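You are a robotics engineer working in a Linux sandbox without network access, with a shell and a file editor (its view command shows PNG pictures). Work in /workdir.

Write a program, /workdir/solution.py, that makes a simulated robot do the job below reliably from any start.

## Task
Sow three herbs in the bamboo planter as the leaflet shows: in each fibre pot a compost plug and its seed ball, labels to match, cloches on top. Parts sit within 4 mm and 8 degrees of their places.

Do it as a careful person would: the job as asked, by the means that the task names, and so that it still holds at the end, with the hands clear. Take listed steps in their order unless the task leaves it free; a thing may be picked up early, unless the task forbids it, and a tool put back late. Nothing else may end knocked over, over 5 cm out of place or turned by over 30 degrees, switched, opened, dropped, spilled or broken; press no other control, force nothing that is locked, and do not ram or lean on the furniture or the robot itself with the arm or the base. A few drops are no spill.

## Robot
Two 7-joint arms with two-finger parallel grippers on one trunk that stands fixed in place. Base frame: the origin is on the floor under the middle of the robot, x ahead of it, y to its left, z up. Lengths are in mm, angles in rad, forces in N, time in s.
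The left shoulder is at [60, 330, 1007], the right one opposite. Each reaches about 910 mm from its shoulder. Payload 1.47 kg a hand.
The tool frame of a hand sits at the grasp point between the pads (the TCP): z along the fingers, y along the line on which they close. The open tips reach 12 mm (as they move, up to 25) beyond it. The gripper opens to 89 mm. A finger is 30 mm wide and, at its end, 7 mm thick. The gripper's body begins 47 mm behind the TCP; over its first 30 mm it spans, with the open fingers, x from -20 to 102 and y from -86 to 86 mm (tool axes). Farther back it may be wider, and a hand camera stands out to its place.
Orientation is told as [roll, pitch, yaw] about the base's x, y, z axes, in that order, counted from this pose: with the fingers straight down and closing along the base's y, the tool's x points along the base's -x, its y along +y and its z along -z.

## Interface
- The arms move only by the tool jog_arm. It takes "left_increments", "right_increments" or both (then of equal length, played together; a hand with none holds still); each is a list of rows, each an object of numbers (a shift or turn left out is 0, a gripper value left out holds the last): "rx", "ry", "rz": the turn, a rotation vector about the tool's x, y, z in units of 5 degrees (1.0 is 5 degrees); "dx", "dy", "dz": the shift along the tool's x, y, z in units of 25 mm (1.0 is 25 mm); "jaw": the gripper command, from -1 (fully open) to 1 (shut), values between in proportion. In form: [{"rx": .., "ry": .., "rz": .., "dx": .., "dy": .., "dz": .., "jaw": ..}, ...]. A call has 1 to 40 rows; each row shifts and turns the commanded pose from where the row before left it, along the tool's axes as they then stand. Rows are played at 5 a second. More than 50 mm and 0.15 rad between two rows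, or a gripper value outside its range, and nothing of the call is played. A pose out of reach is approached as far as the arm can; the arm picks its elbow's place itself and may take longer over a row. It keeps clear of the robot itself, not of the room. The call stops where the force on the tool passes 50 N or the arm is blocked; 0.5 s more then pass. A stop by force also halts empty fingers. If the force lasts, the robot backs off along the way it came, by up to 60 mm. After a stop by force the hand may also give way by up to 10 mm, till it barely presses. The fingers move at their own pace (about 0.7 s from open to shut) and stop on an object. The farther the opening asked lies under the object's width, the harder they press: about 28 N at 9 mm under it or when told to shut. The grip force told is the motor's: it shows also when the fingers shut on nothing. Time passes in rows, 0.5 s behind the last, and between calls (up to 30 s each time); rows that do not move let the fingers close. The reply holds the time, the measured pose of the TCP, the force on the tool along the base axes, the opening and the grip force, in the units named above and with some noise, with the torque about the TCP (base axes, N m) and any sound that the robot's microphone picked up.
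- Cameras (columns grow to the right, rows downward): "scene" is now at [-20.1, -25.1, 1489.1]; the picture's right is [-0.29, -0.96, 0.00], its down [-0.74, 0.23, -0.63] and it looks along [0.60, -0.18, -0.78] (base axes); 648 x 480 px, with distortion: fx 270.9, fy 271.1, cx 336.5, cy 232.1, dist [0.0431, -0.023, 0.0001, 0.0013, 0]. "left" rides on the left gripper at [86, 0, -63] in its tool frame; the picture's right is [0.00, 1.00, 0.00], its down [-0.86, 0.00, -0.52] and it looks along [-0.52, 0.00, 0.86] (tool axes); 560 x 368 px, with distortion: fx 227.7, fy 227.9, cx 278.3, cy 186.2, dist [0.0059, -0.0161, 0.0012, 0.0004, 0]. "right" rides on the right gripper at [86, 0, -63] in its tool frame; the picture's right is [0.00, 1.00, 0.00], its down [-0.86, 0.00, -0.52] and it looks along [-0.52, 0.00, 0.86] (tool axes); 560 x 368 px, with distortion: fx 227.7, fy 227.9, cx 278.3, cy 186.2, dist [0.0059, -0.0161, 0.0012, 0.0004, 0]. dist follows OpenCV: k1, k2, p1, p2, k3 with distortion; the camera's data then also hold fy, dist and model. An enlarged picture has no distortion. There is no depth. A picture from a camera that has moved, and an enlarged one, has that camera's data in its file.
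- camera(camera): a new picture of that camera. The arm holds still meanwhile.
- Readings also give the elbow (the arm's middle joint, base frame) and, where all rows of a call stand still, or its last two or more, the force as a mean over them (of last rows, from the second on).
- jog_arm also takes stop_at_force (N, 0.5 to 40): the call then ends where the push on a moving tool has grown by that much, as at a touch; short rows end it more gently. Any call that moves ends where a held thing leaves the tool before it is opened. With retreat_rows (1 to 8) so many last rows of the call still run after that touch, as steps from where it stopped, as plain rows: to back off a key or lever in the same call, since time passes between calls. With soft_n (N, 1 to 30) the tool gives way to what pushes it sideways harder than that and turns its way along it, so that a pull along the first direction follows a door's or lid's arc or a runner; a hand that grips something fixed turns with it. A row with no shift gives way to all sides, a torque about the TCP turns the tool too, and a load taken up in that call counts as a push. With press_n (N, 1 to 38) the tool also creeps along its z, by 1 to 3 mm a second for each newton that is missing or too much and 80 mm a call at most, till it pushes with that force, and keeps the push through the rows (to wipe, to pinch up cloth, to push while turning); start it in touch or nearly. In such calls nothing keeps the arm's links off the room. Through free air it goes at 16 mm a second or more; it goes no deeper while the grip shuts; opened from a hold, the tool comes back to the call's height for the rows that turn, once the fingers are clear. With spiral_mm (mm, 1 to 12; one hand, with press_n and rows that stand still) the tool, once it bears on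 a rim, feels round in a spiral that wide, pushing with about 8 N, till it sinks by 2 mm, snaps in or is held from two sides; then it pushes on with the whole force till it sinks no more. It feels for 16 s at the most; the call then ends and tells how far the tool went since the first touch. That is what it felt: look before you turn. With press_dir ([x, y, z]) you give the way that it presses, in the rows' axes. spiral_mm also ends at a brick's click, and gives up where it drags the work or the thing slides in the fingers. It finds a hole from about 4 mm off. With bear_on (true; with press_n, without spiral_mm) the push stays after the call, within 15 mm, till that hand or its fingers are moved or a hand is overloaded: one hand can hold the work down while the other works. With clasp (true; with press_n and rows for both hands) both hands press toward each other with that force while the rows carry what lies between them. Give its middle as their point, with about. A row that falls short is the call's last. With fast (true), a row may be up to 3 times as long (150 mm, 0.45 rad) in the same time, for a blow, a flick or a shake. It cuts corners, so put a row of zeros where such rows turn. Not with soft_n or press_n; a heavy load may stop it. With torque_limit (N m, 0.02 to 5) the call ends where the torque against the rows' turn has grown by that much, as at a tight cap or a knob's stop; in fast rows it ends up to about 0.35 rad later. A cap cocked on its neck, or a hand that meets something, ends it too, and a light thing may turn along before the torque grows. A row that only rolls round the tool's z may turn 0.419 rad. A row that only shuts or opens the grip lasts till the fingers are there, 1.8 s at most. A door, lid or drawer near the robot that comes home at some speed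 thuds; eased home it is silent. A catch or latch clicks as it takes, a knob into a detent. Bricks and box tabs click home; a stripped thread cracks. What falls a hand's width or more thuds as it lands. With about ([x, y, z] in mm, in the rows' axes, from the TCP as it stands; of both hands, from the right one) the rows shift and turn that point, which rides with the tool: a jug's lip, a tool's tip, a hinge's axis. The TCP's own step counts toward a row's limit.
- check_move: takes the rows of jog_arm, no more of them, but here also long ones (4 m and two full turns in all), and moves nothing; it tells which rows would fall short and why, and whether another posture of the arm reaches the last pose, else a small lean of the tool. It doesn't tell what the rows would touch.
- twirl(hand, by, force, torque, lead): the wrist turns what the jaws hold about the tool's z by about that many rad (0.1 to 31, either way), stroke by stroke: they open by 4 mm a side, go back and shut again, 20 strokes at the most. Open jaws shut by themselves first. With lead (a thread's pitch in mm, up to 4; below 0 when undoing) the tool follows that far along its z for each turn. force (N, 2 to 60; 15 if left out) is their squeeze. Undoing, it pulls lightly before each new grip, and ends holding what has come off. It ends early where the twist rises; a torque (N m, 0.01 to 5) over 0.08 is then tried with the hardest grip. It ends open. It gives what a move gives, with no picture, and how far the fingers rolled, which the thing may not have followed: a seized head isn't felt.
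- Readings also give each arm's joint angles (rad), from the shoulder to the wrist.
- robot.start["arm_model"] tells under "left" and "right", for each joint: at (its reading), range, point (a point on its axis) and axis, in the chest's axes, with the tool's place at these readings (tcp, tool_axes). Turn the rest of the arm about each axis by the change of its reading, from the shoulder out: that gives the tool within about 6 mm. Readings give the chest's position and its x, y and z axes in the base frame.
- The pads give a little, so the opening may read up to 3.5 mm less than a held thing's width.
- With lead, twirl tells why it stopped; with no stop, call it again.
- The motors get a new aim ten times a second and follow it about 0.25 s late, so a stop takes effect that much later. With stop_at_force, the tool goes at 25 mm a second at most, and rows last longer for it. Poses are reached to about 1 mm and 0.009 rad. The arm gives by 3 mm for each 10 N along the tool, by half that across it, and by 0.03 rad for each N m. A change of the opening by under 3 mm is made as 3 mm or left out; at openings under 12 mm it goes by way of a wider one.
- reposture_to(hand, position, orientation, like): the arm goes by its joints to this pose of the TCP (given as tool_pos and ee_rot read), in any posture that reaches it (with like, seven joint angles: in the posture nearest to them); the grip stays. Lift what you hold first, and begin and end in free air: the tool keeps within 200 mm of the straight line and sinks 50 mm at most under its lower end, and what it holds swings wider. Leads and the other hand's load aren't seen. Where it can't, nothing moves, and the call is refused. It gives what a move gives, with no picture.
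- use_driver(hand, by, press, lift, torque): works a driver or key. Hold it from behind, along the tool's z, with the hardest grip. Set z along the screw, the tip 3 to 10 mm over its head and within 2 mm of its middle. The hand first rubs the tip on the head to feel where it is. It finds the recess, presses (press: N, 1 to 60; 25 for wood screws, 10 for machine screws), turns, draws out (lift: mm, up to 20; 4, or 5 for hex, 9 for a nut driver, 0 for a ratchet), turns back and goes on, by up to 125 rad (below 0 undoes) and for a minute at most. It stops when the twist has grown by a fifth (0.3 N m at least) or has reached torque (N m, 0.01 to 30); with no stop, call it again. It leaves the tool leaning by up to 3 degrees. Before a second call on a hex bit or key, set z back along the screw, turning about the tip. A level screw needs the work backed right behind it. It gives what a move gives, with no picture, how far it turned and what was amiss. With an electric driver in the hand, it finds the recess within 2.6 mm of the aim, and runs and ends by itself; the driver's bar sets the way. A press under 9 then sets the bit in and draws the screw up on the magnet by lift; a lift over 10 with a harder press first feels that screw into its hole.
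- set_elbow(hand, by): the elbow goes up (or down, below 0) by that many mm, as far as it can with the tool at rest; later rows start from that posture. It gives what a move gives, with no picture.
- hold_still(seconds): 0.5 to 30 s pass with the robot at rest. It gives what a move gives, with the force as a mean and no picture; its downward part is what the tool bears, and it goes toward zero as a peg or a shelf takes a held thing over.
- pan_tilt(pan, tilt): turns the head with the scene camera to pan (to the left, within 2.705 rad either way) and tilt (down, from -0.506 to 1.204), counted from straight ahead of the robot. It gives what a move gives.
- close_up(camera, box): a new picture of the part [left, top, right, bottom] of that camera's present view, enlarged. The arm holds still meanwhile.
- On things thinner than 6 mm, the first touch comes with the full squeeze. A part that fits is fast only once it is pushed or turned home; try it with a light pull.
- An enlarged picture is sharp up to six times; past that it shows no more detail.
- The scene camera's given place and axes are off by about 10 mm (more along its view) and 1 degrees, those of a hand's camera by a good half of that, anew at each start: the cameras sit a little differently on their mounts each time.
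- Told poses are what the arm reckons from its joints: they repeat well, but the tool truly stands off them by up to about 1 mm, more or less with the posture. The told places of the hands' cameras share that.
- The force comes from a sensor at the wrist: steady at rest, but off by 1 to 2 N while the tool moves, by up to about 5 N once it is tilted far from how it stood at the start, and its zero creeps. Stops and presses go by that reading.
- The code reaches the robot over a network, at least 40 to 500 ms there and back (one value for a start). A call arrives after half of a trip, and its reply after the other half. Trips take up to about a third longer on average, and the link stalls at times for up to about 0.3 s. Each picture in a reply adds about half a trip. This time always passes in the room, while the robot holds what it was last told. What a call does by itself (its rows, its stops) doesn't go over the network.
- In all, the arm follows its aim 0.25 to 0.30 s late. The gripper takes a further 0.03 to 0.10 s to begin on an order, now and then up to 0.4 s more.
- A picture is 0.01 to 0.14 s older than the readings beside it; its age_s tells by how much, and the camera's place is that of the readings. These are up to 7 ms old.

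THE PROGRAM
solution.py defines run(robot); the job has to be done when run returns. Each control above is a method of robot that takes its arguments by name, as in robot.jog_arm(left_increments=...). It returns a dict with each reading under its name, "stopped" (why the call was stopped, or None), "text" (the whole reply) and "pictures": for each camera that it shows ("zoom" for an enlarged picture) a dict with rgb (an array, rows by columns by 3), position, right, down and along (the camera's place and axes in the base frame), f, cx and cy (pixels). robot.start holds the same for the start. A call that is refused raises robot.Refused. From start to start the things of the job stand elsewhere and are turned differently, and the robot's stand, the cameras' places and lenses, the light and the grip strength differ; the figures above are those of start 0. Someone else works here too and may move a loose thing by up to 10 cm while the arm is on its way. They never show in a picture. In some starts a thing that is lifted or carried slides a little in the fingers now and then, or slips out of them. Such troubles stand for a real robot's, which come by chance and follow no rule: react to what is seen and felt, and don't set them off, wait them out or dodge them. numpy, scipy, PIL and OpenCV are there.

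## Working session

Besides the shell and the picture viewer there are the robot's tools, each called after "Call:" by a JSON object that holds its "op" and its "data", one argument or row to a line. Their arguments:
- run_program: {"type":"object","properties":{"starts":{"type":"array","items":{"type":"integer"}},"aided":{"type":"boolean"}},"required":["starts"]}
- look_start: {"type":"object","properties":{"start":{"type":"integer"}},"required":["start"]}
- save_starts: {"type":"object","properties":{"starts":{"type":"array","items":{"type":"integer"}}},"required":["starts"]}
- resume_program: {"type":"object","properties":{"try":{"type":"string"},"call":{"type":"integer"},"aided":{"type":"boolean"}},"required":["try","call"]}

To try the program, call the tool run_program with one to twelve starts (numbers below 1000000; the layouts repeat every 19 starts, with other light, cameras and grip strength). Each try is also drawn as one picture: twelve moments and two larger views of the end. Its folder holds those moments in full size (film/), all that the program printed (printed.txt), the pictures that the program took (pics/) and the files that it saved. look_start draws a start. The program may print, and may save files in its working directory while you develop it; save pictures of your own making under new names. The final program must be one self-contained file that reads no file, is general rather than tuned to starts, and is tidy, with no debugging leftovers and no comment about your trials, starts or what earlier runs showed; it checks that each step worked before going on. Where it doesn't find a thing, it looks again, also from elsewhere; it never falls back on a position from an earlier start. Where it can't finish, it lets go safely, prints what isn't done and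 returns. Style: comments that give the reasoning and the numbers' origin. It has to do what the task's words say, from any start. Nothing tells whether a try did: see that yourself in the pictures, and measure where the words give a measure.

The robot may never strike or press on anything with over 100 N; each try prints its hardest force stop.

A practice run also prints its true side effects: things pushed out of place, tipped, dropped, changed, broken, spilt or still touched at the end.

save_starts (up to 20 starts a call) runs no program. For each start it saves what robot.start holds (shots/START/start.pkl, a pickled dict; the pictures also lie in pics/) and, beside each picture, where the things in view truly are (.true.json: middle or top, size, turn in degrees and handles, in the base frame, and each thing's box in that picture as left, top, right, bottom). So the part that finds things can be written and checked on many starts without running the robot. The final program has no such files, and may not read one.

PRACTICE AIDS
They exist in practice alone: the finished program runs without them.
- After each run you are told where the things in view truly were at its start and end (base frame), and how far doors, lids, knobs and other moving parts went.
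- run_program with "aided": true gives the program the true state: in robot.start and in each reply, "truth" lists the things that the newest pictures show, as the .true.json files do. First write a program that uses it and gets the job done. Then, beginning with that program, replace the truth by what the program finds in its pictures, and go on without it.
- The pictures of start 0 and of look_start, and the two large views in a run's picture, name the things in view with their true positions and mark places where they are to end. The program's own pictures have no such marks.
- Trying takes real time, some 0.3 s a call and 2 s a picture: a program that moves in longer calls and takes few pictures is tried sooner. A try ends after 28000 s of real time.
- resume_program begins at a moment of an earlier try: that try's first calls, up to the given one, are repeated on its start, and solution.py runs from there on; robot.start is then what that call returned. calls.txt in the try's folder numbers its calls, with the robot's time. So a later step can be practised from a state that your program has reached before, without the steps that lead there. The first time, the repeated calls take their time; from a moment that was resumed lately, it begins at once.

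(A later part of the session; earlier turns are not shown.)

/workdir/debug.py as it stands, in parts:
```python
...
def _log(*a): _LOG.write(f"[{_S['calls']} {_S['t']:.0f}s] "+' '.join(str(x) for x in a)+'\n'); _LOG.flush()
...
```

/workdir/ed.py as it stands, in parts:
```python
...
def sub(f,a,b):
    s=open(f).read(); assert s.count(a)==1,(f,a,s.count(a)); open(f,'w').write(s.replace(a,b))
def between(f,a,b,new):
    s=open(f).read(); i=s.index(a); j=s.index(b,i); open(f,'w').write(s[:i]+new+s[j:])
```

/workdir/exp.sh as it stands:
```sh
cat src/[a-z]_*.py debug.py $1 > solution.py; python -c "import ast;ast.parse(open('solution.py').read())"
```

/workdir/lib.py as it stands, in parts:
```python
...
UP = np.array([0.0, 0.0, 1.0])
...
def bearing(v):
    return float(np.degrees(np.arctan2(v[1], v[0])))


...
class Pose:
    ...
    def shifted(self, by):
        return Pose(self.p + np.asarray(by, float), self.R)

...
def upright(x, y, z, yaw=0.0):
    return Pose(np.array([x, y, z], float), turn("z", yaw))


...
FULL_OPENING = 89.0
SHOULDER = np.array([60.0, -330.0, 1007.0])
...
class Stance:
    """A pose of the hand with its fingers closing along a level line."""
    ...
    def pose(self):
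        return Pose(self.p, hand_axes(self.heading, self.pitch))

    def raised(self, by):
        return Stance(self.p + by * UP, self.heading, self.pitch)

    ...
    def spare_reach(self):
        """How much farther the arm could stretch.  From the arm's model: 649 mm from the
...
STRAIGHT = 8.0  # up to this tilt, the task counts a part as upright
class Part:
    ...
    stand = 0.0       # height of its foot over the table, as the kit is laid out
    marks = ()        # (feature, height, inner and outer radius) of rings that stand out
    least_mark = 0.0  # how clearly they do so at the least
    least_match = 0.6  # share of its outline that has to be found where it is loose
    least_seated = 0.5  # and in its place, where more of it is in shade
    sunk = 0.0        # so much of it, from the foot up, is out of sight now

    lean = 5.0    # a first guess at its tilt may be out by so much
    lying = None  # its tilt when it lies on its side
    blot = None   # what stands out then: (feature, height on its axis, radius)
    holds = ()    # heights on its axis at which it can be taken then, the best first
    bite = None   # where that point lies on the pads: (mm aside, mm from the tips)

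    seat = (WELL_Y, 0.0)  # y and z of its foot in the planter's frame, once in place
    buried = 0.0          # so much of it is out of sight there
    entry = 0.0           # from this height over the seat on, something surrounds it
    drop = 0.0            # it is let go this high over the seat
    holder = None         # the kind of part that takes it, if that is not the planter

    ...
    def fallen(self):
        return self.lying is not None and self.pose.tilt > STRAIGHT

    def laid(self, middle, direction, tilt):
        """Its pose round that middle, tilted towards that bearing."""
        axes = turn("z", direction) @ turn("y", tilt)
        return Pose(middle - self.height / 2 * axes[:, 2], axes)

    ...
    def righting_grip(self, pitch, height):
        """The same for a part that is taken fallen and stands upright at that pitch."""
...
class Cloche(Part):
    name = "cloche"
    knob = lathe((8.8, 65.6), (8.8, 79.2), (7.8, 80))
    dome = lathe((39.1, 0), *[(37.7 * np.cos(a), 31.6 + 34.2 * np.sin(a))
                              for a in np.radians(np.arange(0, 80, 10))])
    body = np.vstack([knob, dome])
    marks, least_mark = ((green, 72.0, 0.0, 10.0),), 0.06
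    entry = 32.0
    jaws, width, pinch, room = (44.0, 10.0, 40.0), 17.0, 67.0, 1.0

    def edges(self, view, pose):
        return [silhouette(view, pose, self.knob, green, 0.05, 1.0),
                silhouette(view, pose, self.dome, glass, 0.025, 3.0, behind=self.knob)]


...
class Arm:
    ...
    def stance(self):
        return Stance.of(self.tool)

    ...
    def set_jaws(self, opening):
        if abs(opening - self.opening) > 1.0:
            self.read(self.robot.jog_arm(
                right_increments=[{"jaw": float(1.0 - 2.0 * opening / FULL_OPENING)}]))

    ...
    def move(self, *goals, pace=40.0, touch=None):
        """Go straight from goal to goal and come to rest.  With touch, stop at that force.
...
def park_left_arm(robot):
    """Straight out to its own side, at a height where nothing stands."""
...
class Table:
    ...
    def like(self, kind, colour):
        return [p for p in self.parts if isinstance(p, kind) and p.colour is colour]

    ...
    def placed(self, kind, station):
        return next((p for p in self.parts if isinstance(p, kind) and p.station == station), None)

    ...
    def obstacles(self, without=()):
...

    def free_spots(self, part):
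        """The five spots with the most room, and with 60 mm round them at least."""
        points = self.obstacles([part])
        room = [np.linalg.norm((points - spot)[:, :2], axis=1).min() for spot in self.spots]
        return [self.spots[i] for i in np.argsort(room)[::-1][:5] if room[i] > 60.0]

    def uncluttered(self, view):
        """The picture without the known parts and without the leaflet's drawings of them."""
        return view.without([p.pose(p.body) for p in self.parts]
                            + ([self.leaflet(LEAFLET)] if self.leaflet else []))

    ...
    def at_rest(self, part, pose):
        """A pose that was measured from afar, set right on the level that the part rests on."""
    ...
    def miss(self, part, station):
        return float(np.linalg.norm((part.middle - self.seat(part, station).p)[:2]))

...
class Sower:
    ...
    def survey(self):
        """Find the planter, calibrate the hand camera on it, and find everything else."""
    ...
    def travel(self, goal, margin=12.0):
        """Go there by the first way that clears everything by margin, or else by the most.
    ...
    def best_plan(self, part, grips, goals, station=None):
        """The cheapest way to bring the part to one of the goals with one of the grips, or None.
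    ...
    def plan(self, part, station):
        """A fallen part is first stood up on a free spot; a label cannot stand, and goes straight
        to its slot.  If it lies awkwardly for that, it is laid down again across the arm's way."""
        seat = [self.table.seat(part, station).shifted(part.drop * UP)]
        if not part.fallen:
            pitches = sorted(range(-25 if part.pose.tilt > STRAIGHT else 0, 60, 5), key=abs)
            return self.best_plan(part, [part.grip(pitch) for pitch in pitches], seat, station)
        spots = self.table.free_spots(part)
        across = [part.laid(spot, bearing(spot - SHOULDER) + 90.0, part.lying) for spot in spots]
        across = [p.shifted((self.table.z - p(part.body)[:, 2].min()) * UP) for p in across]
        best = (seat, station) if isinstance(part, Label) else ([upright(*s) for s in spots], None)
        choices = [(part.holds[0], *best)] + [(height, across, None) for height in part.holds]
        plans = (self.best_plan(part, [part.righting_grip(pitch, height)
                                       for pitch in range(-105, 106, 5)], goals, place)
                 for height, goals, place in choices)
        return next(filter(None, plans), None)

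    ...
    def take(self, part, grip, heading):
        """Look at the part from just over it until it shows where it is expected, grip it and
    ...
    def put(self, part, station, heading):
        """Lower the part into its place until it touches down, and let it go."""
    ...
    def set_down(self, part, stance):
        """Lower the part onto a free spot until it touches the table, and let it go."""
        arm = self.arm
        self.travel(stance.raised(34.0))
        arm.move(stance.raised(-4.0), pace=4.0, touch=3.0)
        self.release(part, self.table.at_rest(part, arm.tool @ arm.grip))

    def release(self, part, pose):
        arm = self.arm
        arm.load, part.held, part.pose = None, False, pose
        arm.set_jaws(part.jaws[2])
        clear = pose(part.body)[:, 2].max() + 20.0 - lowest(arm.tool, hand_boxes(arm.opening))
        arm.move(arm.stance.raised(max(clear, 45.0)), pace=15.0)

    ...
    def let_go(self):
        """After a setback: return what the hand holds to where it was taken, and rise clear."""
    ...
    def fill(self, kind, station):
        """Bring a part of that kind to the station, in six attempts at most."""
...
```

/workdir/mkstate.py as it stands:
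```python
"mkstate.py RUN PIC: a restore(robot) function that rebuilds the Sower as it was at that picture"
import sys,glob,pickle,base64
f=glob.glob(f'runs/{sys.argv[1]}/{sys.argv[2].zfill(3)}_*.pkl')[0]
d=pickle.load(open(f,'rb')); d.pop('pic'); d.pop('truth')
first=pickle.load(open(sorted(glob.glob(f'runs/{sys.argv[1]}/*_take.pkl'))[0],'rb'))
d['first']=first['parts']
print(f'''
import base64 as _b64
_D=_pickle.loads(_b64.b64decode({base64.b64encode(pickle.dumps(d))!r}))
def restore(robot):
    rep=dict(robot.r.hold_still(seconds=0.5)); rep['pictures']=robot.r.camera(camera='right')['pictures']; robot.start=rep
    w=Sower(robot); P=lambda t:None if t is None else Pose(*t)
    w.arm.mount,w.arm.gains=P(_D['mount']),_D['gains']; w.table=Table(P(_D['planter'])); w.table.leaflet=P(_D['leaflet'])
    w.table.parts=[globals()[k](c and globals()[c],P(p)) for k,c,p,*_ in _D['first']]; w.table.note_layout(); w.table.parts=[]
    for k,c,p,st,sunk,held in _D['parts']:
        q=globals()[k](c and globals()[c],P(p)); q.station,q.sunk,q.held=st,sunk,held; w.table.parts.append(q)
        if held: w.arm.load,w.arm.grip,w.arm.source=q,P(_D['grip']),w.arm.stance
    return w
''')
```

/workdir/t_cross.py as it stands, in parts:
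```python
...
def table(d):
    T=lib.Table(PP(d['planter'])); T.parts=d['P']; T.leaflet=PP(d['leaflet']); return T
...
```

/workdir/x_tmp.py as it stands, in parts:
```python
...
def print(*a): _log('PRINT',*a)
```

```bash
cd /workdir && python mkstate.py 043_start72 68 > st72.py && cat > x_cl_body.py <<'EOF'
def _exp(robot):
    w=restore(robot); arm,table=w.arm,w.table
    part=min((p for p in table.parts if isinstance(p,Cloche) and p.station is None),key=lambda p:np.linalg.norm(p.pose.p-arm.tool.p))
    grip=part.grip(15)
    arm.set_jaws(_JAW)
    print('held',arm.opening,arm.squeeze)
    arm.load,arm.source,arm.grip=part,arm.stance,grip; part.held=True
    try:
        arm.move(arm.stance.raised(34.0),pace=12.0)
        w.put(part,1,135.)
        print('no slip')
    except Setback as s:
        print(s,arm.tool.p)
    robot.hold_still(seconds=3)
_run=_exp
EOF
(cat st72.py; echo "_JAW=14.5"; cat x_cl_body.py) > x_tmp.py; sh exp.sh x_tmp.py
```

```text
(no output)
```

Call:
{"op": "resume_program", "data": {
  "try": "043_start72",
  "call": 262,
  "aided": true
}}

```text
start 72: the program ran to its end; ended at 485 s after 7 calls; force stops 0; side effects: none; picture: runs/044_start72/film.png
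truly, at the start (base frame, mm): bamboo planter middle [666.0, -225.0, 757.0], turned -50.0 degrees; fibre pot middle [402.0, -151.0, 769.0], turned -19.0 degrees; compost plug middle [323.0, -93.0, 761.0], turned -37.0 degrees; red seed ball middle [532.0, -315.0, 761.0], turned -42.0 degrees; red basil label middle [647.0, -368.0, 794.0], turned -47.0 degrees; clear cloche middle [760.0, -516.0, 780.0], turned -30.0 degrees; fibre pot middle [485.0, -105.0, 769.0], turned -43.0 degrees; compost plug middle [398.0, -39.0, 761.0], turned -51.0 degrees; yellow seed ball middle [458.0, -249.0, 761.0], turned -42.0 degrees; yellow dill label middle [681.0, -405.0, 794.0], turned -47.0 degrees; clear cloche middle [847.0, -342.0, 780.0], turned -54.0 degrees; fibre pot middle [536.0, -9.0, 769.0], turned -54.0 degrees; compost plug middle [504.0, 77.0, 761.0], turned -22.0 degrees; blue seed ball middle [495.0, -282.0, 761.0], turned -42.0 degrees; blue parsley label middle [613.0, -332.0, 794.0], turned -47.0 degrees; clear cloche middle [908.0, -457.0, 780.0], turned -56.0 degrees
truly, at the end (base frame, mm): bamboo planter middle [666.0, -225.0, 757.0], turned -50.0 degrees; fibre pot middle [599.0, -165.0, 777.0], turned -19.0 degrees; compost plug middle [601.0, -165.0, 772.0], turned -35.0 degrees; red seed ball middle [601.0, -165.0, 791.0], turned -42.0 degrees; red basil label middle [644.0, -129.0, 794.0], turned -49.0 degrees; clear cloche middle [743.0, -440.0, 780.0], turned -19.0 degrees; fibre pot middle [714.0, -299.0, 777.0], turned -74.0 degrees; compost plug middle [714.0, -299.0, 772.0], turned -58.0 degrees; yellow seed ball middle [658.0, -231.0, 791.0], turned -42.0 degrees; yellow dill label middle [700.0, -194.0, 794.0], turned -49.0 degrees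; clear cloche middle [600.0, -164.0, 814.0], turned -83.0 degrees; fibre pot middle [657.0, -232.0, 777.0], turned -55.0 degrees; compost plug middle [658.0, -232.0, 772.0], turned -24.0 degrees; blue seed ball middle [715.0, -299.0, 791.0], turned -42.0 degrees; blue parsley label middle [758.0, -262.0, 794.0], turned -49.0 degrees; clear cloche middle [908.0, -457.0, 780.0], turned -56.0 degrees
held 17.6 8.0
the cloche slipped out of the fingers [ 726.8 -419.3  915.7]
```

```bash
cd /workdir && (cat st72.py; echo "_JAW=10.0"; cat x_cl_body.py) > x_tmp.py; sh exp.sh x_tmp.py
```

```text
(no output)
```

Call:
{"op": "resume_program", "data": {
  "try": "043_start72",
  "call": 262,
  "aided": true
}}

```text
start 72: the program ran to its end; ended at 494 s after 11 calls; force stops 0; side effects: none; picture: runs/045_start72/film.png
truly, at the start (base frame, mm): bamboo planter middle [666.0, -225.0, 757.0], turned -50.0 degrees; fibre pot middle [402.0, -151.0, 769.0], turned -19.0 degrees; compost plug middle [323.0, -93.0, 761.0], turned -37.0 degrees; red seed ball middle [532.0, -315.0, 761.0], turned -42.0 degrees; red basil label middle [647.0, -368.0, 794.0], turned -47.0 degrees; clear cloche middle [760.0, -516.0, 780.0], turned -30.0 degrees; fibre pot middle [485.0, -105.0, 769.0], turned -43.0 degrees; compost plug middle [398.0, -39.0, 761.0], turned -51.0 degrees; yellow seed ball middle [458.0, -249.0, 761.0], turned -42.0 degrees; yellow dill label middle [681.0, -405.0, 794.0], turned -47.0 degrees; clear cloche middle [847.0, -342.0, 780.0], turned -54.0 degrees; fibre pot middle [536.0, -9.0, 769.0], turned -54.0 degrees; compost plug middle [504.0, 77.0, 761.0], turned -22.0 degrees; blue seed ball middle [495.0, -282.0, 761.0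], turned -42.0 degrees; blue parsley label middle [613.0, -332.0, 794.0], turned -47.0 degrees; clear cloche middle [908.0, -457.0, 780.0], turned -56.0 degrees
truly, at the end (base frame, mm): bamboo planter middle [666.0, -225.0, 757.0], turned -50.0 degrees; fibre pot middle [599.0, -165.0, 777.0], turned -19.0 degrees; compost plug middle [601.0, -165.0, 772.0], turned -35.0 degrees; red seed ball middle [601.0, -165.0, 791.0], turned -42.0 degrees; red basil label middle [644.0, -129.0, 794.0], turned -49.0 degrees; clear cloche middle [657.0, -231.0, 814.0], turned -31.0 degrees; fibre pot middle [714.0, -299.0, 777.0], turned -74.0 degrees; compost plug middle [714.0, -299.0, 772.0], turned -58.0 degrees; yellow seed ball middle [658.0, -231.0, 791.0], turned -42.0 degrees; yellow dill label middle [700.0, -194.0, 794.0], turned -49.0 degrees; clear cloche middle [600.0, -164.0, 814.0], turned -83.0 degrees; fibre pot middle [657.0, -232.0, 777.0], turned -55.0 degrees; compost plug middle [658.0, -232.0, 772.0], turned -24.0 degrees; blue seed ball middle [715.0, -299.0, 791.0], turned -42.0 degrees; blue parsley label middle [758.0, -262.0, 794.0], turned -49.0 degrees; clear cloche middle [908.0, -457.0, 780.0], turned -56.0 degrees
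held 17.6 19.6
no slip
```

```bash
cd /workdir && (cat st72.py; echo "_JAW=13.0"; cat x_cl_body.py) > x_tmp.py; sh exp.sh x_tmp.py
```

```text
(no output)
```

Call:
{"op": "resume_program", "data": {
  "try": "043_start72",
  "call": 262,
  "aided": true
}}

```text
start 72: the program ran to its end; ended at 494 s after 11 calls; force stops 0; side effects: none; picture: runs/046_start72/film.png
truly, at the start (base frame, mm): bamboo planter middle [666.0, -225.0, 757.0], turned -50.0 degrees; fibre pot middle [402.0, -151.0, 769.0], turned -19.0 degrees; compost plug middle [323.0, -93.0, 761.0], turned -37.0 degrees; red seed ball middle [532.0, -315.0, 761.0], turned -42.0 degrees; red basil label middle [647.0, -368.0, 794.0], turned -47.0 degrees; clear cloche middle [760.0, -516.0, 780.0], turned -30.0 degrees; fibre pot middle [485.0, -105.0, 769.0], turned -43.0 degrees; compost plug middle [398.0, -39.0, 761.0], turned -51.0 degrees; yellow seed ball middle [458.0, -249.0, 761.0], turned -42.0 degrees; yellow dill label middle [681.0, -405.0, 794.0], turned -47.0 degrees; clear cloche middle [847.0, -342.0, 780.0], turned -54.0 degrees; fibre pot middle [536.0, -9.0, 769.0], turned -54.0 degrees; compost plug middle [504.0, 77.0, 761.0], turned -22.0 degrees; blue seed ball middle [495.0, -282.0, 761.0], turned -42.0 degrees; blue parsley label middle [613.0, -332.0, 794.0], turned -47.0 degrees; clear cloche middle [908.0, -457.0, 780.0], turned -56.0 degrees
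truly, at the end (base frame, mm): bamboo planter middle [666.0, -225.0, 757.0], turned -50.0 degrees; fibre pot middle [599.0, -165.0, 777.0], turned -19.0 degrees; compost plug middle [601.0, -165.0, 772.0], turned -35.0 degrees; red seed ball middle [601.0, -165.0, 791.0], turned -42.0 degrees; red basil label middle [644.0, -129.0, 794.0], turned -49.0 degrees; clear cloche middle [657.0, -232.0, 814.0], turned -31.0 degrees; fibre pot middle [714.0, -299.0, 777.0], turned -74.0 degrees; compost plug middle [714.0, -299.0, 772.0], turned -58.0 degrees; yellow seed ball middle [658.0, -231.0, 791.0], turned -42.0 degrees; yellow dill label middle [700.0, -194.0, 794.0], turned -49.0 degrees; clear cloche middle [600.0, -164.0, 814.0], turned -83.0 degrees; fibre pot middle [657.0, -232.0, 777.0], turned -55.0 degrees; compost plug middle [658.0, -232.0, 772.0], turned -24.0 degrees; blue seed ball middle [715.0, -299.0, 791.0], turned -42.0 degrees; blue parsley label middle [758.0, -262.0, 794.0], turned -49.0 degrees; clear cloche middle [908.0, -457.0, 780.0], turned -56.0 degrees
held 17.6 13.4
no slip
```

```bash
cd /workdir && cat x_sab.py sm.py dl.py ed.py; cp -r src src_v4; ls runs/037_start31/film | head -20
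```

```text
# dev only: let go of a part in mid-air, to exercise the recovery
import random as _rnd
class _RS(_R):
    def jog_arm(s,**kw):
        w=_S.get('w'); rows=kw.get('right_increments'); load=w and w.arm.load
        if load and rows and len(rows)>7 and len(kw)==1 and _SAB.get(load.name,0)>0 and not getattr(w,'_relay',0) and not load.stray:
            _SAB[load.name]-=1; k=min(_RNG.randint(_LO,_HI),len(rows)-4)
            rows=[dict(r) for r in rows[:k+2]]; rows[k]['jaw']=float(1-2*load.jaws[0]/89)
            _R.__getattr__(s,'jog_arm')(right_increments=rows+[{}]*3)
            _log('SABOTAGE',load,k)
            return _R.__getattr__(s,'jog_arm')(right_increments=[{'jaw':float(1-2*load.jaws[1]/89)}])
        return _R.__getattr__(s,'jog_arm')(**kw)
def run(robot):
    global _RNG
    _RNG=_rnd.Random(_SEED+int(robot.start['right_tool_pos'][0]*10))
    r=_RS(robot)
    try:
        if 'restore' in globals():
            w=restore(r); w.survey=lambda:None
            try: w.sow(_KINDS) if 0 else w.sow()
            except Setback as e: print('Giving up',e); w.let_go()
            w.report()
        else: _run(r)
    except _Done: pass
    except Exception: _log(_tb.format_exc()); raise
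class _Done(Exception): pass
_fill=Sower.fill
def _f(s,kind,st):
    if kind.name==_STOP: raise _Done
    _fill(s,kind,st)
Sower.fill=_f
def print(*a): _log('PRINT',*a)
"compact summary of a run's logs"
import sys,glob,re
for d in sorted(glob.glob(f'runs/{sys.argv[1]}_*')):
    L=open(d+'/log.txt').read().split('\n'); worst={}; ev=[]
    for l in L:
        m=re.search(r'INSPECT (?:red |yellow |blue )?(\D+) (\d) ([\d.]+) \[.*\] ([\d.]+)',l)
        if m: worst.setdefault(m[1].split()[-1],{})[m[2]]=(float(m[3]),float(m[4]))
        c=l[1:].split(' ')[0]
        if 'PRINT' in l and 'Not done: the' not in l or 'sits' in l: ev.append(c+':'+re.sub(r'.*PRINT (Station )?','',l).replace('the ','')[:48])
        if 'SABOT' in l: ev.append(c+':SAB')
        if 'STRAY True' in l: ev.append(c+':'+re.sub(r'\.\d+','',re.sub(r'.*STRAY True .*?([A-Z])',r'\1',l,count=1)).split('|')[0].replace('None','').strip())
        if 'Trace' in l: ev.append('CRASH')
    n=re.search(r'SURVEY (\d+)','\n'.join(L)); cen=sum('SEAT' in a and 'True' in a and 'INSPECT' not in b and 'SEAT' not in b and 'STRAY' not in b for a,b in zip(L,L[1:]))
    print(d[9:],'n',n and n[1],' '.join(f"{k}:{max(a for a,_ in v.values()):.1f}/{max(b for _,b in v.values()):.0f}" for k,v in worst.items()),'centre',cen,'notdone',sum('Not done' in l for l in L))
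    out=[]
    for e in ev:
        if e.split(':',1)[-1] not in [o.split(':',1)[-1] for o in out[-3:]]: out.append(e)
    if out: print('     ',' | '.join(out[:30]))
"helpers for runs made with debug.py"
from dv import *
from show import tile
import lib
def PP(t): return None if t is None else Pose(*t)
def dview(f):
    d=load(f); v=View(d['pic'],PP(d['mount']) if d['cam']=='right' else None,d['gains'] if d['cam']=='right' else 1.0)
    if d['cam']=='right':
        for b in hand_boxes(d['width'])[:6]: v.hide(PP(d['pose'])(box_corners(*b)),2.0)
    ps=[]
    for k,c,p,st,sunk,held in d['parts']:
        q=getattr(lib,k)(c and getattr(lib,c),PP(p)); q.station=st; q.sunk=sunk; q.held=held
        if held: q.pose=PP(d['pose'])@PP(d['grip'])
        ps.append(q)
    d['P']=ps; return d,v
def pics(run,*pats): return [f for p in pats for f in sorted(glob.glob(f'runs/{run}/{p}.pkl'))]
def overlay(f,s=1.5):
    d,v=dview(f); im=draw(v,lambda v,p:[],None,s=s)
    if d['planter']: draw(v,planter_outline(False),PP(d['planter']),im,s,(255,255,0))
    for p in d['P']:
        if v.sees(p.middle[None])[0] or p.held: draw(v,p.outline,p.pose,im,s,(0,0,255) if p.held else (0,255,0))
    cv2.putText(im,f.split('/')[-1][:-4],(2,16),0,.6,(255,0,255),2); return im
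if __name__=='__main__':
    fs=pics(sys.argv[1],*[(p.zfill(3)+'_*' if p.isdigit() else p) for p in sys.argv[2:]]); tile([overlay(f) for f in fs[:12]],'m0.png',3 if len(fs)>4 else 2,600 if len(fs)>4 else 840)
A,B,C,D,E=['/workdir/src/'+n+'.py' for n in('a_head','b_view','c_parts','d_arm','e_job')]
def sub(f,a,b):
    s=open(f).read(); assert s.count(a)==1,(f,a,s.count(a)); open(f,'w').write(s.replace(a,b))
def between(f,a,b,new):
    s=open(f).read(); i=s.index(a); j=s.index(b,i); open(f,'w').write(s[:i]+new+s[j:])
00_0s.png
01_18s.png
02_47s.png
03_73s.png
04_89s.png
05_114s.png
06_137s.png
07_173s.png
08_203s.png
09_253s.png
10_302s.png
11_371s.png
```

```bash
cd /workdir && python - <<'EOF'
from ed import *
sub(C,'''    lying = None  # its tilt when it lies on its side
''','''    lying = None  # its tilt when it lies on its side
    slant = 0.0   # let go at this tilt, it still comes to stand
''')
sub(C,'''        return self.lying is not None and self.pose.tilt > STRAIGHT
''','''        return self.lying is not None and self.pose.tilt > self.slant + STRAIGHT
''')
sub(C,'''    entry = 32.0
    jaws, width, pinch, room = (44.0, 10.0, 40.0), 17.0, 67.0, 1.0
''','''    # Toppled, it rests on its dome and its knob, and is taken across its wall.  The hand
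    # cannot turn it all the way, but with its weight 38 mm up it falls back from up to 45 degrees.
    lying, slant, blot, holds, bite = 127.0, 33.0, (green, 73.0, 10.0), (25.0,), (0.0, 10.0)
    entry, pinch = 32.0, 67.0

    @property
    def jaws(self):
        return (FULL_OPENING, 71.0, FULL_OPENING) if self.fallen else (44.0, 10.0, 40.0)

    @property
    def width(self):
        return 76.0 if self.fallen else 17.0
''')
sub(E,'''        spots = self.table.free_spots(part)
        across = [part.laid(spot, bearing(spot - SHOULDER) + 90.0, part.lying) for spot in spots]
        across = [p.shifted((self.table.z - p(part.body)[:, 2].min()) * UP) for p in across]
        best = (seat, station) if isinstance(part, Label) else ([upright(*s) for s in spots], None)
        choices = [(part.holds[0], *best)] + [(height, across, None) for height in part.holds]
        plans = (self.best_plan(part, [part.righting_grip(pitch, height)
                                       for pitch in range(-105, 106, 5)], goals, place)
''','''        across = self.table.free_poses(part, part.lying, (90.0, 270.0))
        standing = self.table.free_poses(part, part.slant, range(0, 360, 90 if part.slant else 360))
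        best = (seat, station) if isinstance(part, Label) else (standing, None)
        choices = [(part.holds[0], *best)] + [(height, across, None) for height in part.holds]
        plans = (self.best_plan(part, [part.righting_grip(pitch, height)
                                       for pitch in range(-160, 161, 5)], goals, place)
''')
between(E,'''    def free_spots(self, part):''','''    def uncluttered(''','''    def free_poses(self, part, tilt, swings):
        """The part on the five spots with the most room, and with 60 mm round them at least,
        tilted in those directions as counted from the way out from the shoulder."""
        points = self.obstacles([part])
        room = [np.linalg.norm((points - spot)[:, :2], axis=1).min() for spot in self.spots]
        spots = [self.spots[i] for i in np.argsort(room)[::-1][:5] if room[i] > 60.0]
        poses = [part.laid(spot, bearing(spot - SHOULDER) + swing, tilt)
                 for spot in spots for swing in swings]
        return [pose.shifted((self.z - pose(part.body)[:, 2].min()) * UP) for pose in poses]

''')
sub(E,'''        self.release(part, self.table.at_rest(part, arm.tool @ arm.grip))
''','''        pose = arm.tool @ arm.grip
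        stands = pose.tilt < part.slant + STRAIGHT
        self.release(part, upright(*pose.p[:2], self.table.z) if stands
                     else self.table.at_rest(part, pose))
''')
sub(E,'''        arm.load, part.held, part.pose = None, False, pose
        arm.set_jaws(part.jaws[2])
''','''        arm.set_jaws(part.jaws[2])
        arm.load, part.held, part.pose = None, False, pose
''')
EOF
awk 'length>100' src/*.py
cat > x_top.py <<'EOF'

# dev only: tip one cloche over at a random place, then let the program deal with it
import random as _rnd
def _exp(robot):
    rng=_rnd.Random(_SEED+int(robot.start['right_tool_pos'][0]*10))
    w=Sower(robot); park_left_arm(robot); w.survey(); arm,table=w.arm,w.table
    part=min(table.like(Cloche,None),key=lambda p:table.miss(p,1))
    plan=w.plan(part,1); w.take(part,plan.grip,plan.take.heading)
    pts=table.obstacles([part]); home=arm.tool.p.copy()
    for _ in range(500):
        p=home+(table.planter.p-home)*rng.uniform(0,.6)+np.array([rng.uniform(-50,50),rng.uniform(-50,50),0]); p[2]=table.z+_H
        s=Stance(p,bearing(p-SHOULDER)+180+rng.uniform(-110,110),plan.take.pitch+_TIP)
        if s.spare_reach()>10 and s.pitch<60 and np.linalg.norm((pts-p)[:,:2],axis=1).min()>70 and w.room(s,44,pts)>5: break
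    try: w.travel(s)
    except Setback as e: print('set-up',e); return
    arm.load=None; arm.set_jaws(60); robot.hold_still(seconds=4); table.parts.remove(part); w.let_go()
    _log('SABOTAGE',arm.tool.p)
    robot.camera(camera='scene')
    _log('PRINT true',[(np.round(t['centre']).tolist(),round(t['tilt'])) for t in _S['truth'] if 'cloche' in t['name']])
    for st in (0,1,2,0,1,2):
        if not table.placed(Cloche,st): w.fill(Cloche,st)
    print('placed',[bool(table.placed(Cloche,st)) for st in range(3)])
_run=_exp
EOF
(echo "_SEED=1;_H=150;_TIP=35"; cat x_top.py) > x_tmp.py; sh exp.sh x_tmp.py
```

```text
(no output)
```

Call:
{"op": "run_program", "data": {
  "starts": [1,2,3,4],
  "aided": true
}}

```text
start 1: the program ran to its end; ended at 151 s after 67 calls; force stops 0; side effects: none; picture: runs/047_start1/film.png
truly, at the start (base frame, mm): bamboo planter middle [675.0, -230.0, 757.0], turned -47.0 degrees; fibre pot middle [362.0, -131.0, 769.0], turned -35.0 degrees; compost plug middle [315.0, -64.0, 761.0], turned -23.0 degrees; red seed ball middle [555.0, -277.0, 761.0], turned -31.0 degrees; red basil label middle [649.0, -365.0, 794.0], turned -45.0 degrees; clear cloche middle [747.0, -478.0, 780.0], turned -50.0 degrees; fibre pot middle [450.0, -68.0, 769.0], turned -31.0 degrees; compost plug middle [389.0, -17.0, 761.0], turned -42.0 degrees; yellow seed ball middle [470.0, -225.0, 761.0], turned -31.0 degrees; yellow dill label middle [684.0, -401.0, 794.0], turned -45.0 degrees; clear cloche middle [818.0, -401.0, 780.0], turned -51.0 degrees; fibre pot middle [550.0, -27.0, 769.0], turned -31.0 degrees; compost plug middle [479.0, 78.0, 761.0], turned -43.0 degrees; blue seed ball middle [512.0, -251.0, 761.0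], turned -31.0 degrees; blue parsley label middle [614.0, -330.0, 794.0], turned -45.0 degrees; clear cloche middle [842.0, -550.0, 780.0], turned -50.0 degrees
truly, at the end (base frame, mm): bamboo planter middle [675.0, -230.0, 757.0], turned -47.0 degrees; fibre pot middle [362.0, -131.0, 769.0], turned -35.0 degrees; compost plug middle [315.0, -64.0, 761.0], turned -23.0 degrees; red seed ball middle [555.0, -277.0, 761.0], turned -31.0 degrees; red basil label middle [649.0, -365.0, 794.0], turned -45.0 degrees; clear cloche middle [607.0, -172.0, 814.0], turned -65.0 degrees; fibre pot middle [450.0, -68.0, 769.0], turned -31.0 degrees; compost plug middle [389.0, -17.0, 761.0], turned -42.0 degrees; yellow seed ball middle [470.0, -225.0, 761.0], turned -31.0 degrees; yellow dill label middle [684.0, -401.0, 794.0], turned -45.0 degrees; clear cloche middle [926.0, -540.0, 772.0], turned 139.0 degrees; fibre pot middle [550.0, -27.0, 769.0], turned -31.0 degrees; compost plug middle [479.0, 78.0, 761.0], turned -43.0 degrees; blue seed ball middle [512.0, -251.0, 761.0], turned -31.0 degrees; blue parsley label middle [614.0, -330.0, 794.0], turned -45.0 degrees; clear cloche middle [666.0, -238.0, 814.0], turned -80.0 degrees
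The hand finds no cloche that it can get at.
The hand finds no cloche that it can get at.
placed [True, True, False]

start 2: the program ran to its end; ended at 64 s after 26 calls; force stops 0; side effects: sow cloche is still touched; picture: runs/047_start2/film.png
truly, at the start (base frame, mm): bamboo planter middle [650.0, -238.0, 757.0], turned -51.0 degrees; fibre pot middle [393.0, -155.0, 769.0], turned -65.0 degrees; compost plug middle [311.0, -63.0, 761.0], turned -13.0 degrees; red seed ball middle [531.0, -322.0, 761.0], turned -44.0 degrees; red basil label middle [626.0, -399.0, 794.0], turned -52.0 degrees; clear cloche middle [736.0, -513.0, 780.0], turned -48.0 degrees; fibre pot middle [475.0, -97.0, 769.0], turned -37.0 degrees; compost plug middle [407.0, -55.0, 761.0], turned -38.0 degrees; yellow seed ball middle [459.0, -253.0, 761.0], turned -44.0 degrees; yellow dill label middle [657.0, -438.0, 794.0], turned -52.0 degrees; clear cloche middle [848.0, -357.0, 780.0], turned -48.0 degrees; fibre pot middle [542.0, -25.0, 769.0], turned -34.0 degrees; compost plug middle [487.0, 55.0, 761.0], turned -9.0 degrees; blue seed ball middle [495.0, -288.0, 761.0], turned -44.0 degrees; blue parsley label middle [595.0, -360.0, 794.0], turned -52.0 degrees; clear cloche middle [867.0, -540.0, 780.0], turned -28.0 degrees
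truly, at the end (base frame, mm): bamboo planter middle [650.0, -238.0, 757.0], turned -51.0 degrees; fibre pot middle [393.0, -155.0, 769.0], turned -65.0 degrees; compost plug middle [311.0, -63.0, 761.0], turned -13.0 degrees; red seed ball middle [531.0, -322.0, 761.0], turned -44.0 degrees; red basil label middle [626.0, -399.0, 794.0], turned -52.0 degrees; clear cloche middle [736.0, -513.0, 780.0], turned -48.0 degrees; fibre pot middle [475.0, -97.0, 769.0], turned -37.0 degrees; compost plug middle [407.0, -55.0, 761.0], turned -38.0 degrees; yellow seed ball middle [459.0, -253.0, 761.0], turned -44.0 degrees; yellow dill label middle [657.0, -438.0, 794.0], turned -52.0 degrees; clear cloche middle [848.0, -356.0, 814.0], turned -48.0 degrees; fibre pot middle [542.0, -25.0, 769.0], turned -34.0 degrees; compost plug middle [487.0, 55.0, 761.0], turned -9.0 degrees; blue seed ball middle [495.0, -288.0, 761.0], turned -44.0 degrees; blue parsley label middle [595.0, -360.0, 794.0], turned -52.0 degrees; clear cloche middle [867.0, -540.0, 780.0], turned -28.0 degrees
set-up there is no free way

start 3: the program ran to its end; ended at 148 s after 71 calls; force stops 0; side effects: none; picture: runs/047_start3/film.png
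truly, at the start (base frame, mm): bamboo planter middle [659.0, -210.0, 757.0], turned -38.0 degrees; fibre pot middle [410.0, -175.0, 769.0], turned -47.0 degrees; compost plug middle [315.0, -103.0, 761.0], turned -37.0 degrees; red seed ball middle [547.0, -287.0, 761.0], turned -28.0 degrees; red basil label middle [650.0, -374.0, 794.0], turned -42.0 degrees; clear cloche middle [742.0, -470.0, 780.0], turned -43.0 degrees; fibre pot middle [481.0, -95.0, 769.0], turned -35.0 degrees; compost plug middle [379.0, -71.0, 761.0], turned -55.0 degrees; yellow seed ball middle [459.0, -239.0, 761.0], turned -28.0 degrees; yellow dill label middle [687.0, -407.0, 794.0], turned -42.0 degrees; clear cloche middle [803.0, -366.0, 780.0], turned -19.0 degrees; fibre pot middle [565.0, 23.0, 769.0], turned -71.0 degrees; compost plug middle [448.0, 67.0, 761.0], turned -58.0 degrees; blue seed ball middle [503.0, -263.0, 761.0], turned -28.0 degrees; blue parsley label middle [613.0, -340.0, 794.0], turned -42.0 degrees; clear cloche middle [895.0, -510.0, 780.0], turned -22.0 degrees
truly, at the end (base frame, mm): bamboo planter middle [659.0, -210.0, 757.0], turned -38.0 degrees; fibre pot middle [410.0, -175.0, 769.0], turned -47.0 degrees; compost plug middle [315.0, -103.0, 761.0], turned -37.0 degrees; red seed ball middle [547.0, -287.0, 761.0], turned -28.0 degrees; red basil label middle [650.0, -374.0, 794.0], turned -42.0 degrees; clear cloche middle [583.0, -164.0, 814.0], turned -43.0 degrees; fibre pot middle [481.0, -95.0, 769.0], turned -35.0 degrees; compost plug middle [379.0, -71.0, 761.0], turned -55.0 degrees; yellow seed ball middle [459.0, -239.0, 761.0], turned -28.0 degrees; yellow dill label middle [687.0, -407.0, 794.0], turned -42.0 degrees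; clear cloche middle [995.0, -467.0, 772.0], turned 167.0 degrees; fibre pot middle [565.0, 23.0, 769.0], turned -71.0 degrees; compost plug middle [448.0, 67.0, 761.0], turned -58.0 degrees; blue seed ball middle [503.0, -263.0, 761.0], turned -28.0 degrees; blue parsley label middle [613.0, -340.0, 794.0], turned -42.0 degrees; clear cloche middle [652.0, -219.0, 814.0], turned -37.0 degrees
The hand finds no cloche that it can get at.
The hand finds no cloche that it can get at.
placed [True, True, False]

start 4: the program ran to its end; ended at 138 s after 64 calls; force stops 0; side effects: none; picture: runs/047_start4/film.png
truly, at the start (base frame, mm): bamboo planter middle [662.0, -196.0, 757.0], turned -45.0 degrees; fibre pot middle [392.0, -155.0, 769.0], turned -44.0 degrees; compost plug middle [321.0, -102.0, 761.0], turned -60.0 degrees; red seed ball middle [542.0, -341.0, 761.0], turned -47.0 degrees; red basil label middle [646.0, -406.0, 794.0], turned -64.0 degrees; clear cloche middle [766.0, -523.0, 780.0], turned -59.0 degrees; fibre pot middle [452.0, -85.0, 769.0], turned -40.0 degrees; compost plug middle [369.0, -44.0, 761.0], turned -66.0 degrees; yellow seed ball middle [474.0, -267.0, 761.0], turned -47.0 degrees; yellow dill label middle [668.0, -451.0, 794.0], turned -64.0 degrees; clear cloche middle [822.0, -352.0, 780.0], turned -57.0 degrees; fibre pot middle [558.0, 35.0, 769.0], turned -52.0 degrees; compost plug middle [464.0, 52.0, 761.0], turned -30.0 degrees; blue seed ball middle [508.0, -304.0, 761.0], turned -47.0 degrees; blue parsley label middle [624.0, -361.0, 794.0], turned -64.0 degrees; clear cloche middle [855.0, -473.0, 780.0], turned -42.0 degrees
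truly, at the end (base frame, mm): bamboo planter middle [662.0, -196.0, 757.0], turned -45.0 degrees; fibre pot middle [392.0, -155.0, 769.0], turned -44.0 degrees; compost plug middle [321.0, -102.0, 761.0], turned -60.0 degrees; red seed ball middle [542.0, -341.0, 761.0], turned -47.0 degrees; red basil label middle [646.0, -406.0, 794.0], turned -64.0 degrees; clear cloche middle [591.0, -142.0, 814.0], turned -59.0 degrees; fibre pot middle [452.0, -85.0, 769.0], turned -40.0 degrees; compost plug middle [369.0, -44.0, 761.0], turned -66.0 degrees; yellow seed ball middle [474.0, -267.0, 761.0], turned -47.0 degrees; yellow dill label middle [668.0, -451.0, 794.0], turned -64.0 degrees; clear cloche middle [971.0, -442.0, 772.0], turned -160.0 degrees; fibre pot middle [558.0, 35.0, 769.0], turned -52.0 degrees; compost plug middle [464.0, 52.0, 761.0], turned -30.0 degrees; blue seed ball middle [508.0, -304.0, 761.0], turned -47.0 degrees; blue parsley label middle [624.0, -361.0, 794.0], turned -64.0 degrees; clear cloche middle [654.0, -204.0, 814.0], turned -72.0 degrees
The hand finds no cloche that it can get at.
The hand finds no cloche that it can get at.
placed [True, True, False]
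```

```bash
cd /workdir && python sm.py 047; grep -h "PLAN\|STRAY True\|true" runs/047_start1/log.txt | cut -c1-260; ls runs/037_start31 | grep -v pkl; grep -i "cloche" runs/037_start31/*.json 2>/dev/null | head -3 | cut -c1-300
```

```text
start1 n 15 cloche:0.8/1 centre 0 notdone 0
      30:SAB | 31:true [([747.0, -478.0, 780.0], 0), ([925.0, -541 | 36:Cloche [ 906 -512  794] 127 | 67:The hand finds no cloche that it can get at. | 67:placed [True, True, False]
start2 n 15  centre 0 notdone 0
      26:set-up there is no free way
start3 n 15 cloche:1.1/1 centre 0 notdone 0
      29:SAB | 30:true [([742.0, -470.0, 780.0], 0), ([995.0, -467 | 35:Cloche [1018 -444  795] 127 | 71:The hand finds no cloche that it can get at. | 71:placed [True, True, False]
start4 n 15 cloche:0.6/0 centre 0 notdone 0
      30:SAB | 31:true [([766.0, -523.0, 780.0], 0), ([971.0, -442 | 36:Cloche [ 943 -425  793] 127 | 64:The hand finds no cloche that it can get at. | 64:placed [True, True, False]
[18 37s] PLAN cloche 1 [ 819. -400.  739.] Cloche tilt 0 take 150 20 put 135 20 [ 668. -238.  868.] True
[22 63s]   fit 11 cloche m 0.96 seen 0.89 d [-0.61 -1.56 -0.02] tilt 0.0 | est-true [-0.66  0.34 -1.2 ] tilt 0
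[23 63s]   fit 12 cloche m 0.95 seen 0.89 d [-0.03 -0.   -0.02] tilt 0.0 | est-true [-0.67  0.35 -1.22] tilt 0
[31 80s] PRINT true [([747.0, -478.0, 780.0], 0), ([925.0, -541.0, 772.0], 133), ([841.0, -550.0, 780.0], 0)]
[36 88s] STRAY True cloche Cloche [ 906.34 -512.32  794.27] 127 None | est-true [ 0.01  2.75 -1.81] tilt 133
[36 88s] PLAN cloche 0 [ 747. -478.  739.] Cloche tilt 0 take 150 5 put 135 5 [ 607. -173.  865.] True
[40 99s]   fit 16 cloche m 0.79 seen 0.99 d [-1.33  0.2  -0.03] tilt 0.0 | est-true [-1.04  1.03 -1.18] tilt 0
[46 112s]   fit 17 cloche m 0.92 seen 0.56 d [-0.42  0.87 -0.46] tilt 1.0 | est-true [-1.02  0.14 -1.47] tilt 0
[46 112s]   fit 17 cloche m 0.92 seen 0.56 d [-0.41  0.88 -0.45] tilt 1.0 | est-true [-1.    0.14 -1.46] tilt 0
[50 119s] PLAN cloche 1 [ 843. -547.  739.] Cloche tilt 0 take 165 30 put 135 30 [ 665. -235.  868.] True
[54 128s]   fit 19 cloche m 0.87 seen 0.84 d [-0.14 -2.88  0.02] tilt 0.0 | est-true [-0.15  0.87 -1.1 ] tilt 0
[56 130s]   fit 20 cloche m 0.81 seen 0.84 d [ 0.05 -0.04  0.02] tilt 0.0 | est-true [-0.14  0.8  -1.08] tilt 0
[62 143s]   fit 21 cloche m 0.90 seen 0.49 d [0.56 0.56 0.02] tilt 0.2 | est-true [-1.33  0.15 -1.29] tilt 0
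[62 143s]   fit 21 cloche m 0.87 seen 0.49 d [0.57 0.63 0.28] tilt 0.1 | est-true [-1.23  0.15 -1.03] tilt 0
[67 151s] PLAN cloche 2 [ 906. -512.  794.] Cloche tilt 127 none
[67 151s] PLAN cloche 2 [ 906. -512.  794.] Cloche tilt 127 none
calls.txt
film
film.png
log.txt
pics
printed.txt
solution.py
```

```bash
cd /workdir && grep -h "PRINT true\|STRAY True" runs/047_start[34]/log.txt | cut -c1-200; python - <<'EOF'
from ed import *
sub(C,'127.0, 33.0,','133.0, 36.0,')
sub(E,'range(-160, 161, 5)','range(-165, 166, 3)')
EOF
sed -i 's/s=Stance(p,bearing(p-SHOULDER)+180+rng.uniform(-110,110),plan.take.pitch+_TIP)/s=Stance(p,bearing(p-SHOULDER)+180+rng.uniform(-130,130),plan.take.pitch+rng.choice([-_TIP-8,-_TIP-8,_TIP]))/; s/s.pitch<60 and/-38<s.pitch<60 and w.room(s,44,pts)>20 and/' x_top.py
(echo "_SEED=2;_H=140;_TIP=35"; cat x_top.py) > x_tmp.py; sh exp.sh x_tmp.py
```

```text
[30 73s] PRINT true [([742.0, -470.0, 780.0], 0), ([995.0, -467.0, 772.0], 133), ([895.0, -513.0, 780.0], 0)]
[35 80s] STRAY True cloche Cloche [1018.01 -444.93  795.02] 127 None | est-true [ 0.86 -0.95 -1.05] tilt 133
[31 74s] PRINT true [([766.0, -523.0, 780.0], 0), ([971.0, -442.0, 772.0], 133), ([855.0, -473.0, 780.0], 0)]
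[36 82s] STRAY True cloche Cloche [ 943.46 -425.08  793.05] 127 None | est-true [ 0.07  0.85 -3.02] tilt 133
```

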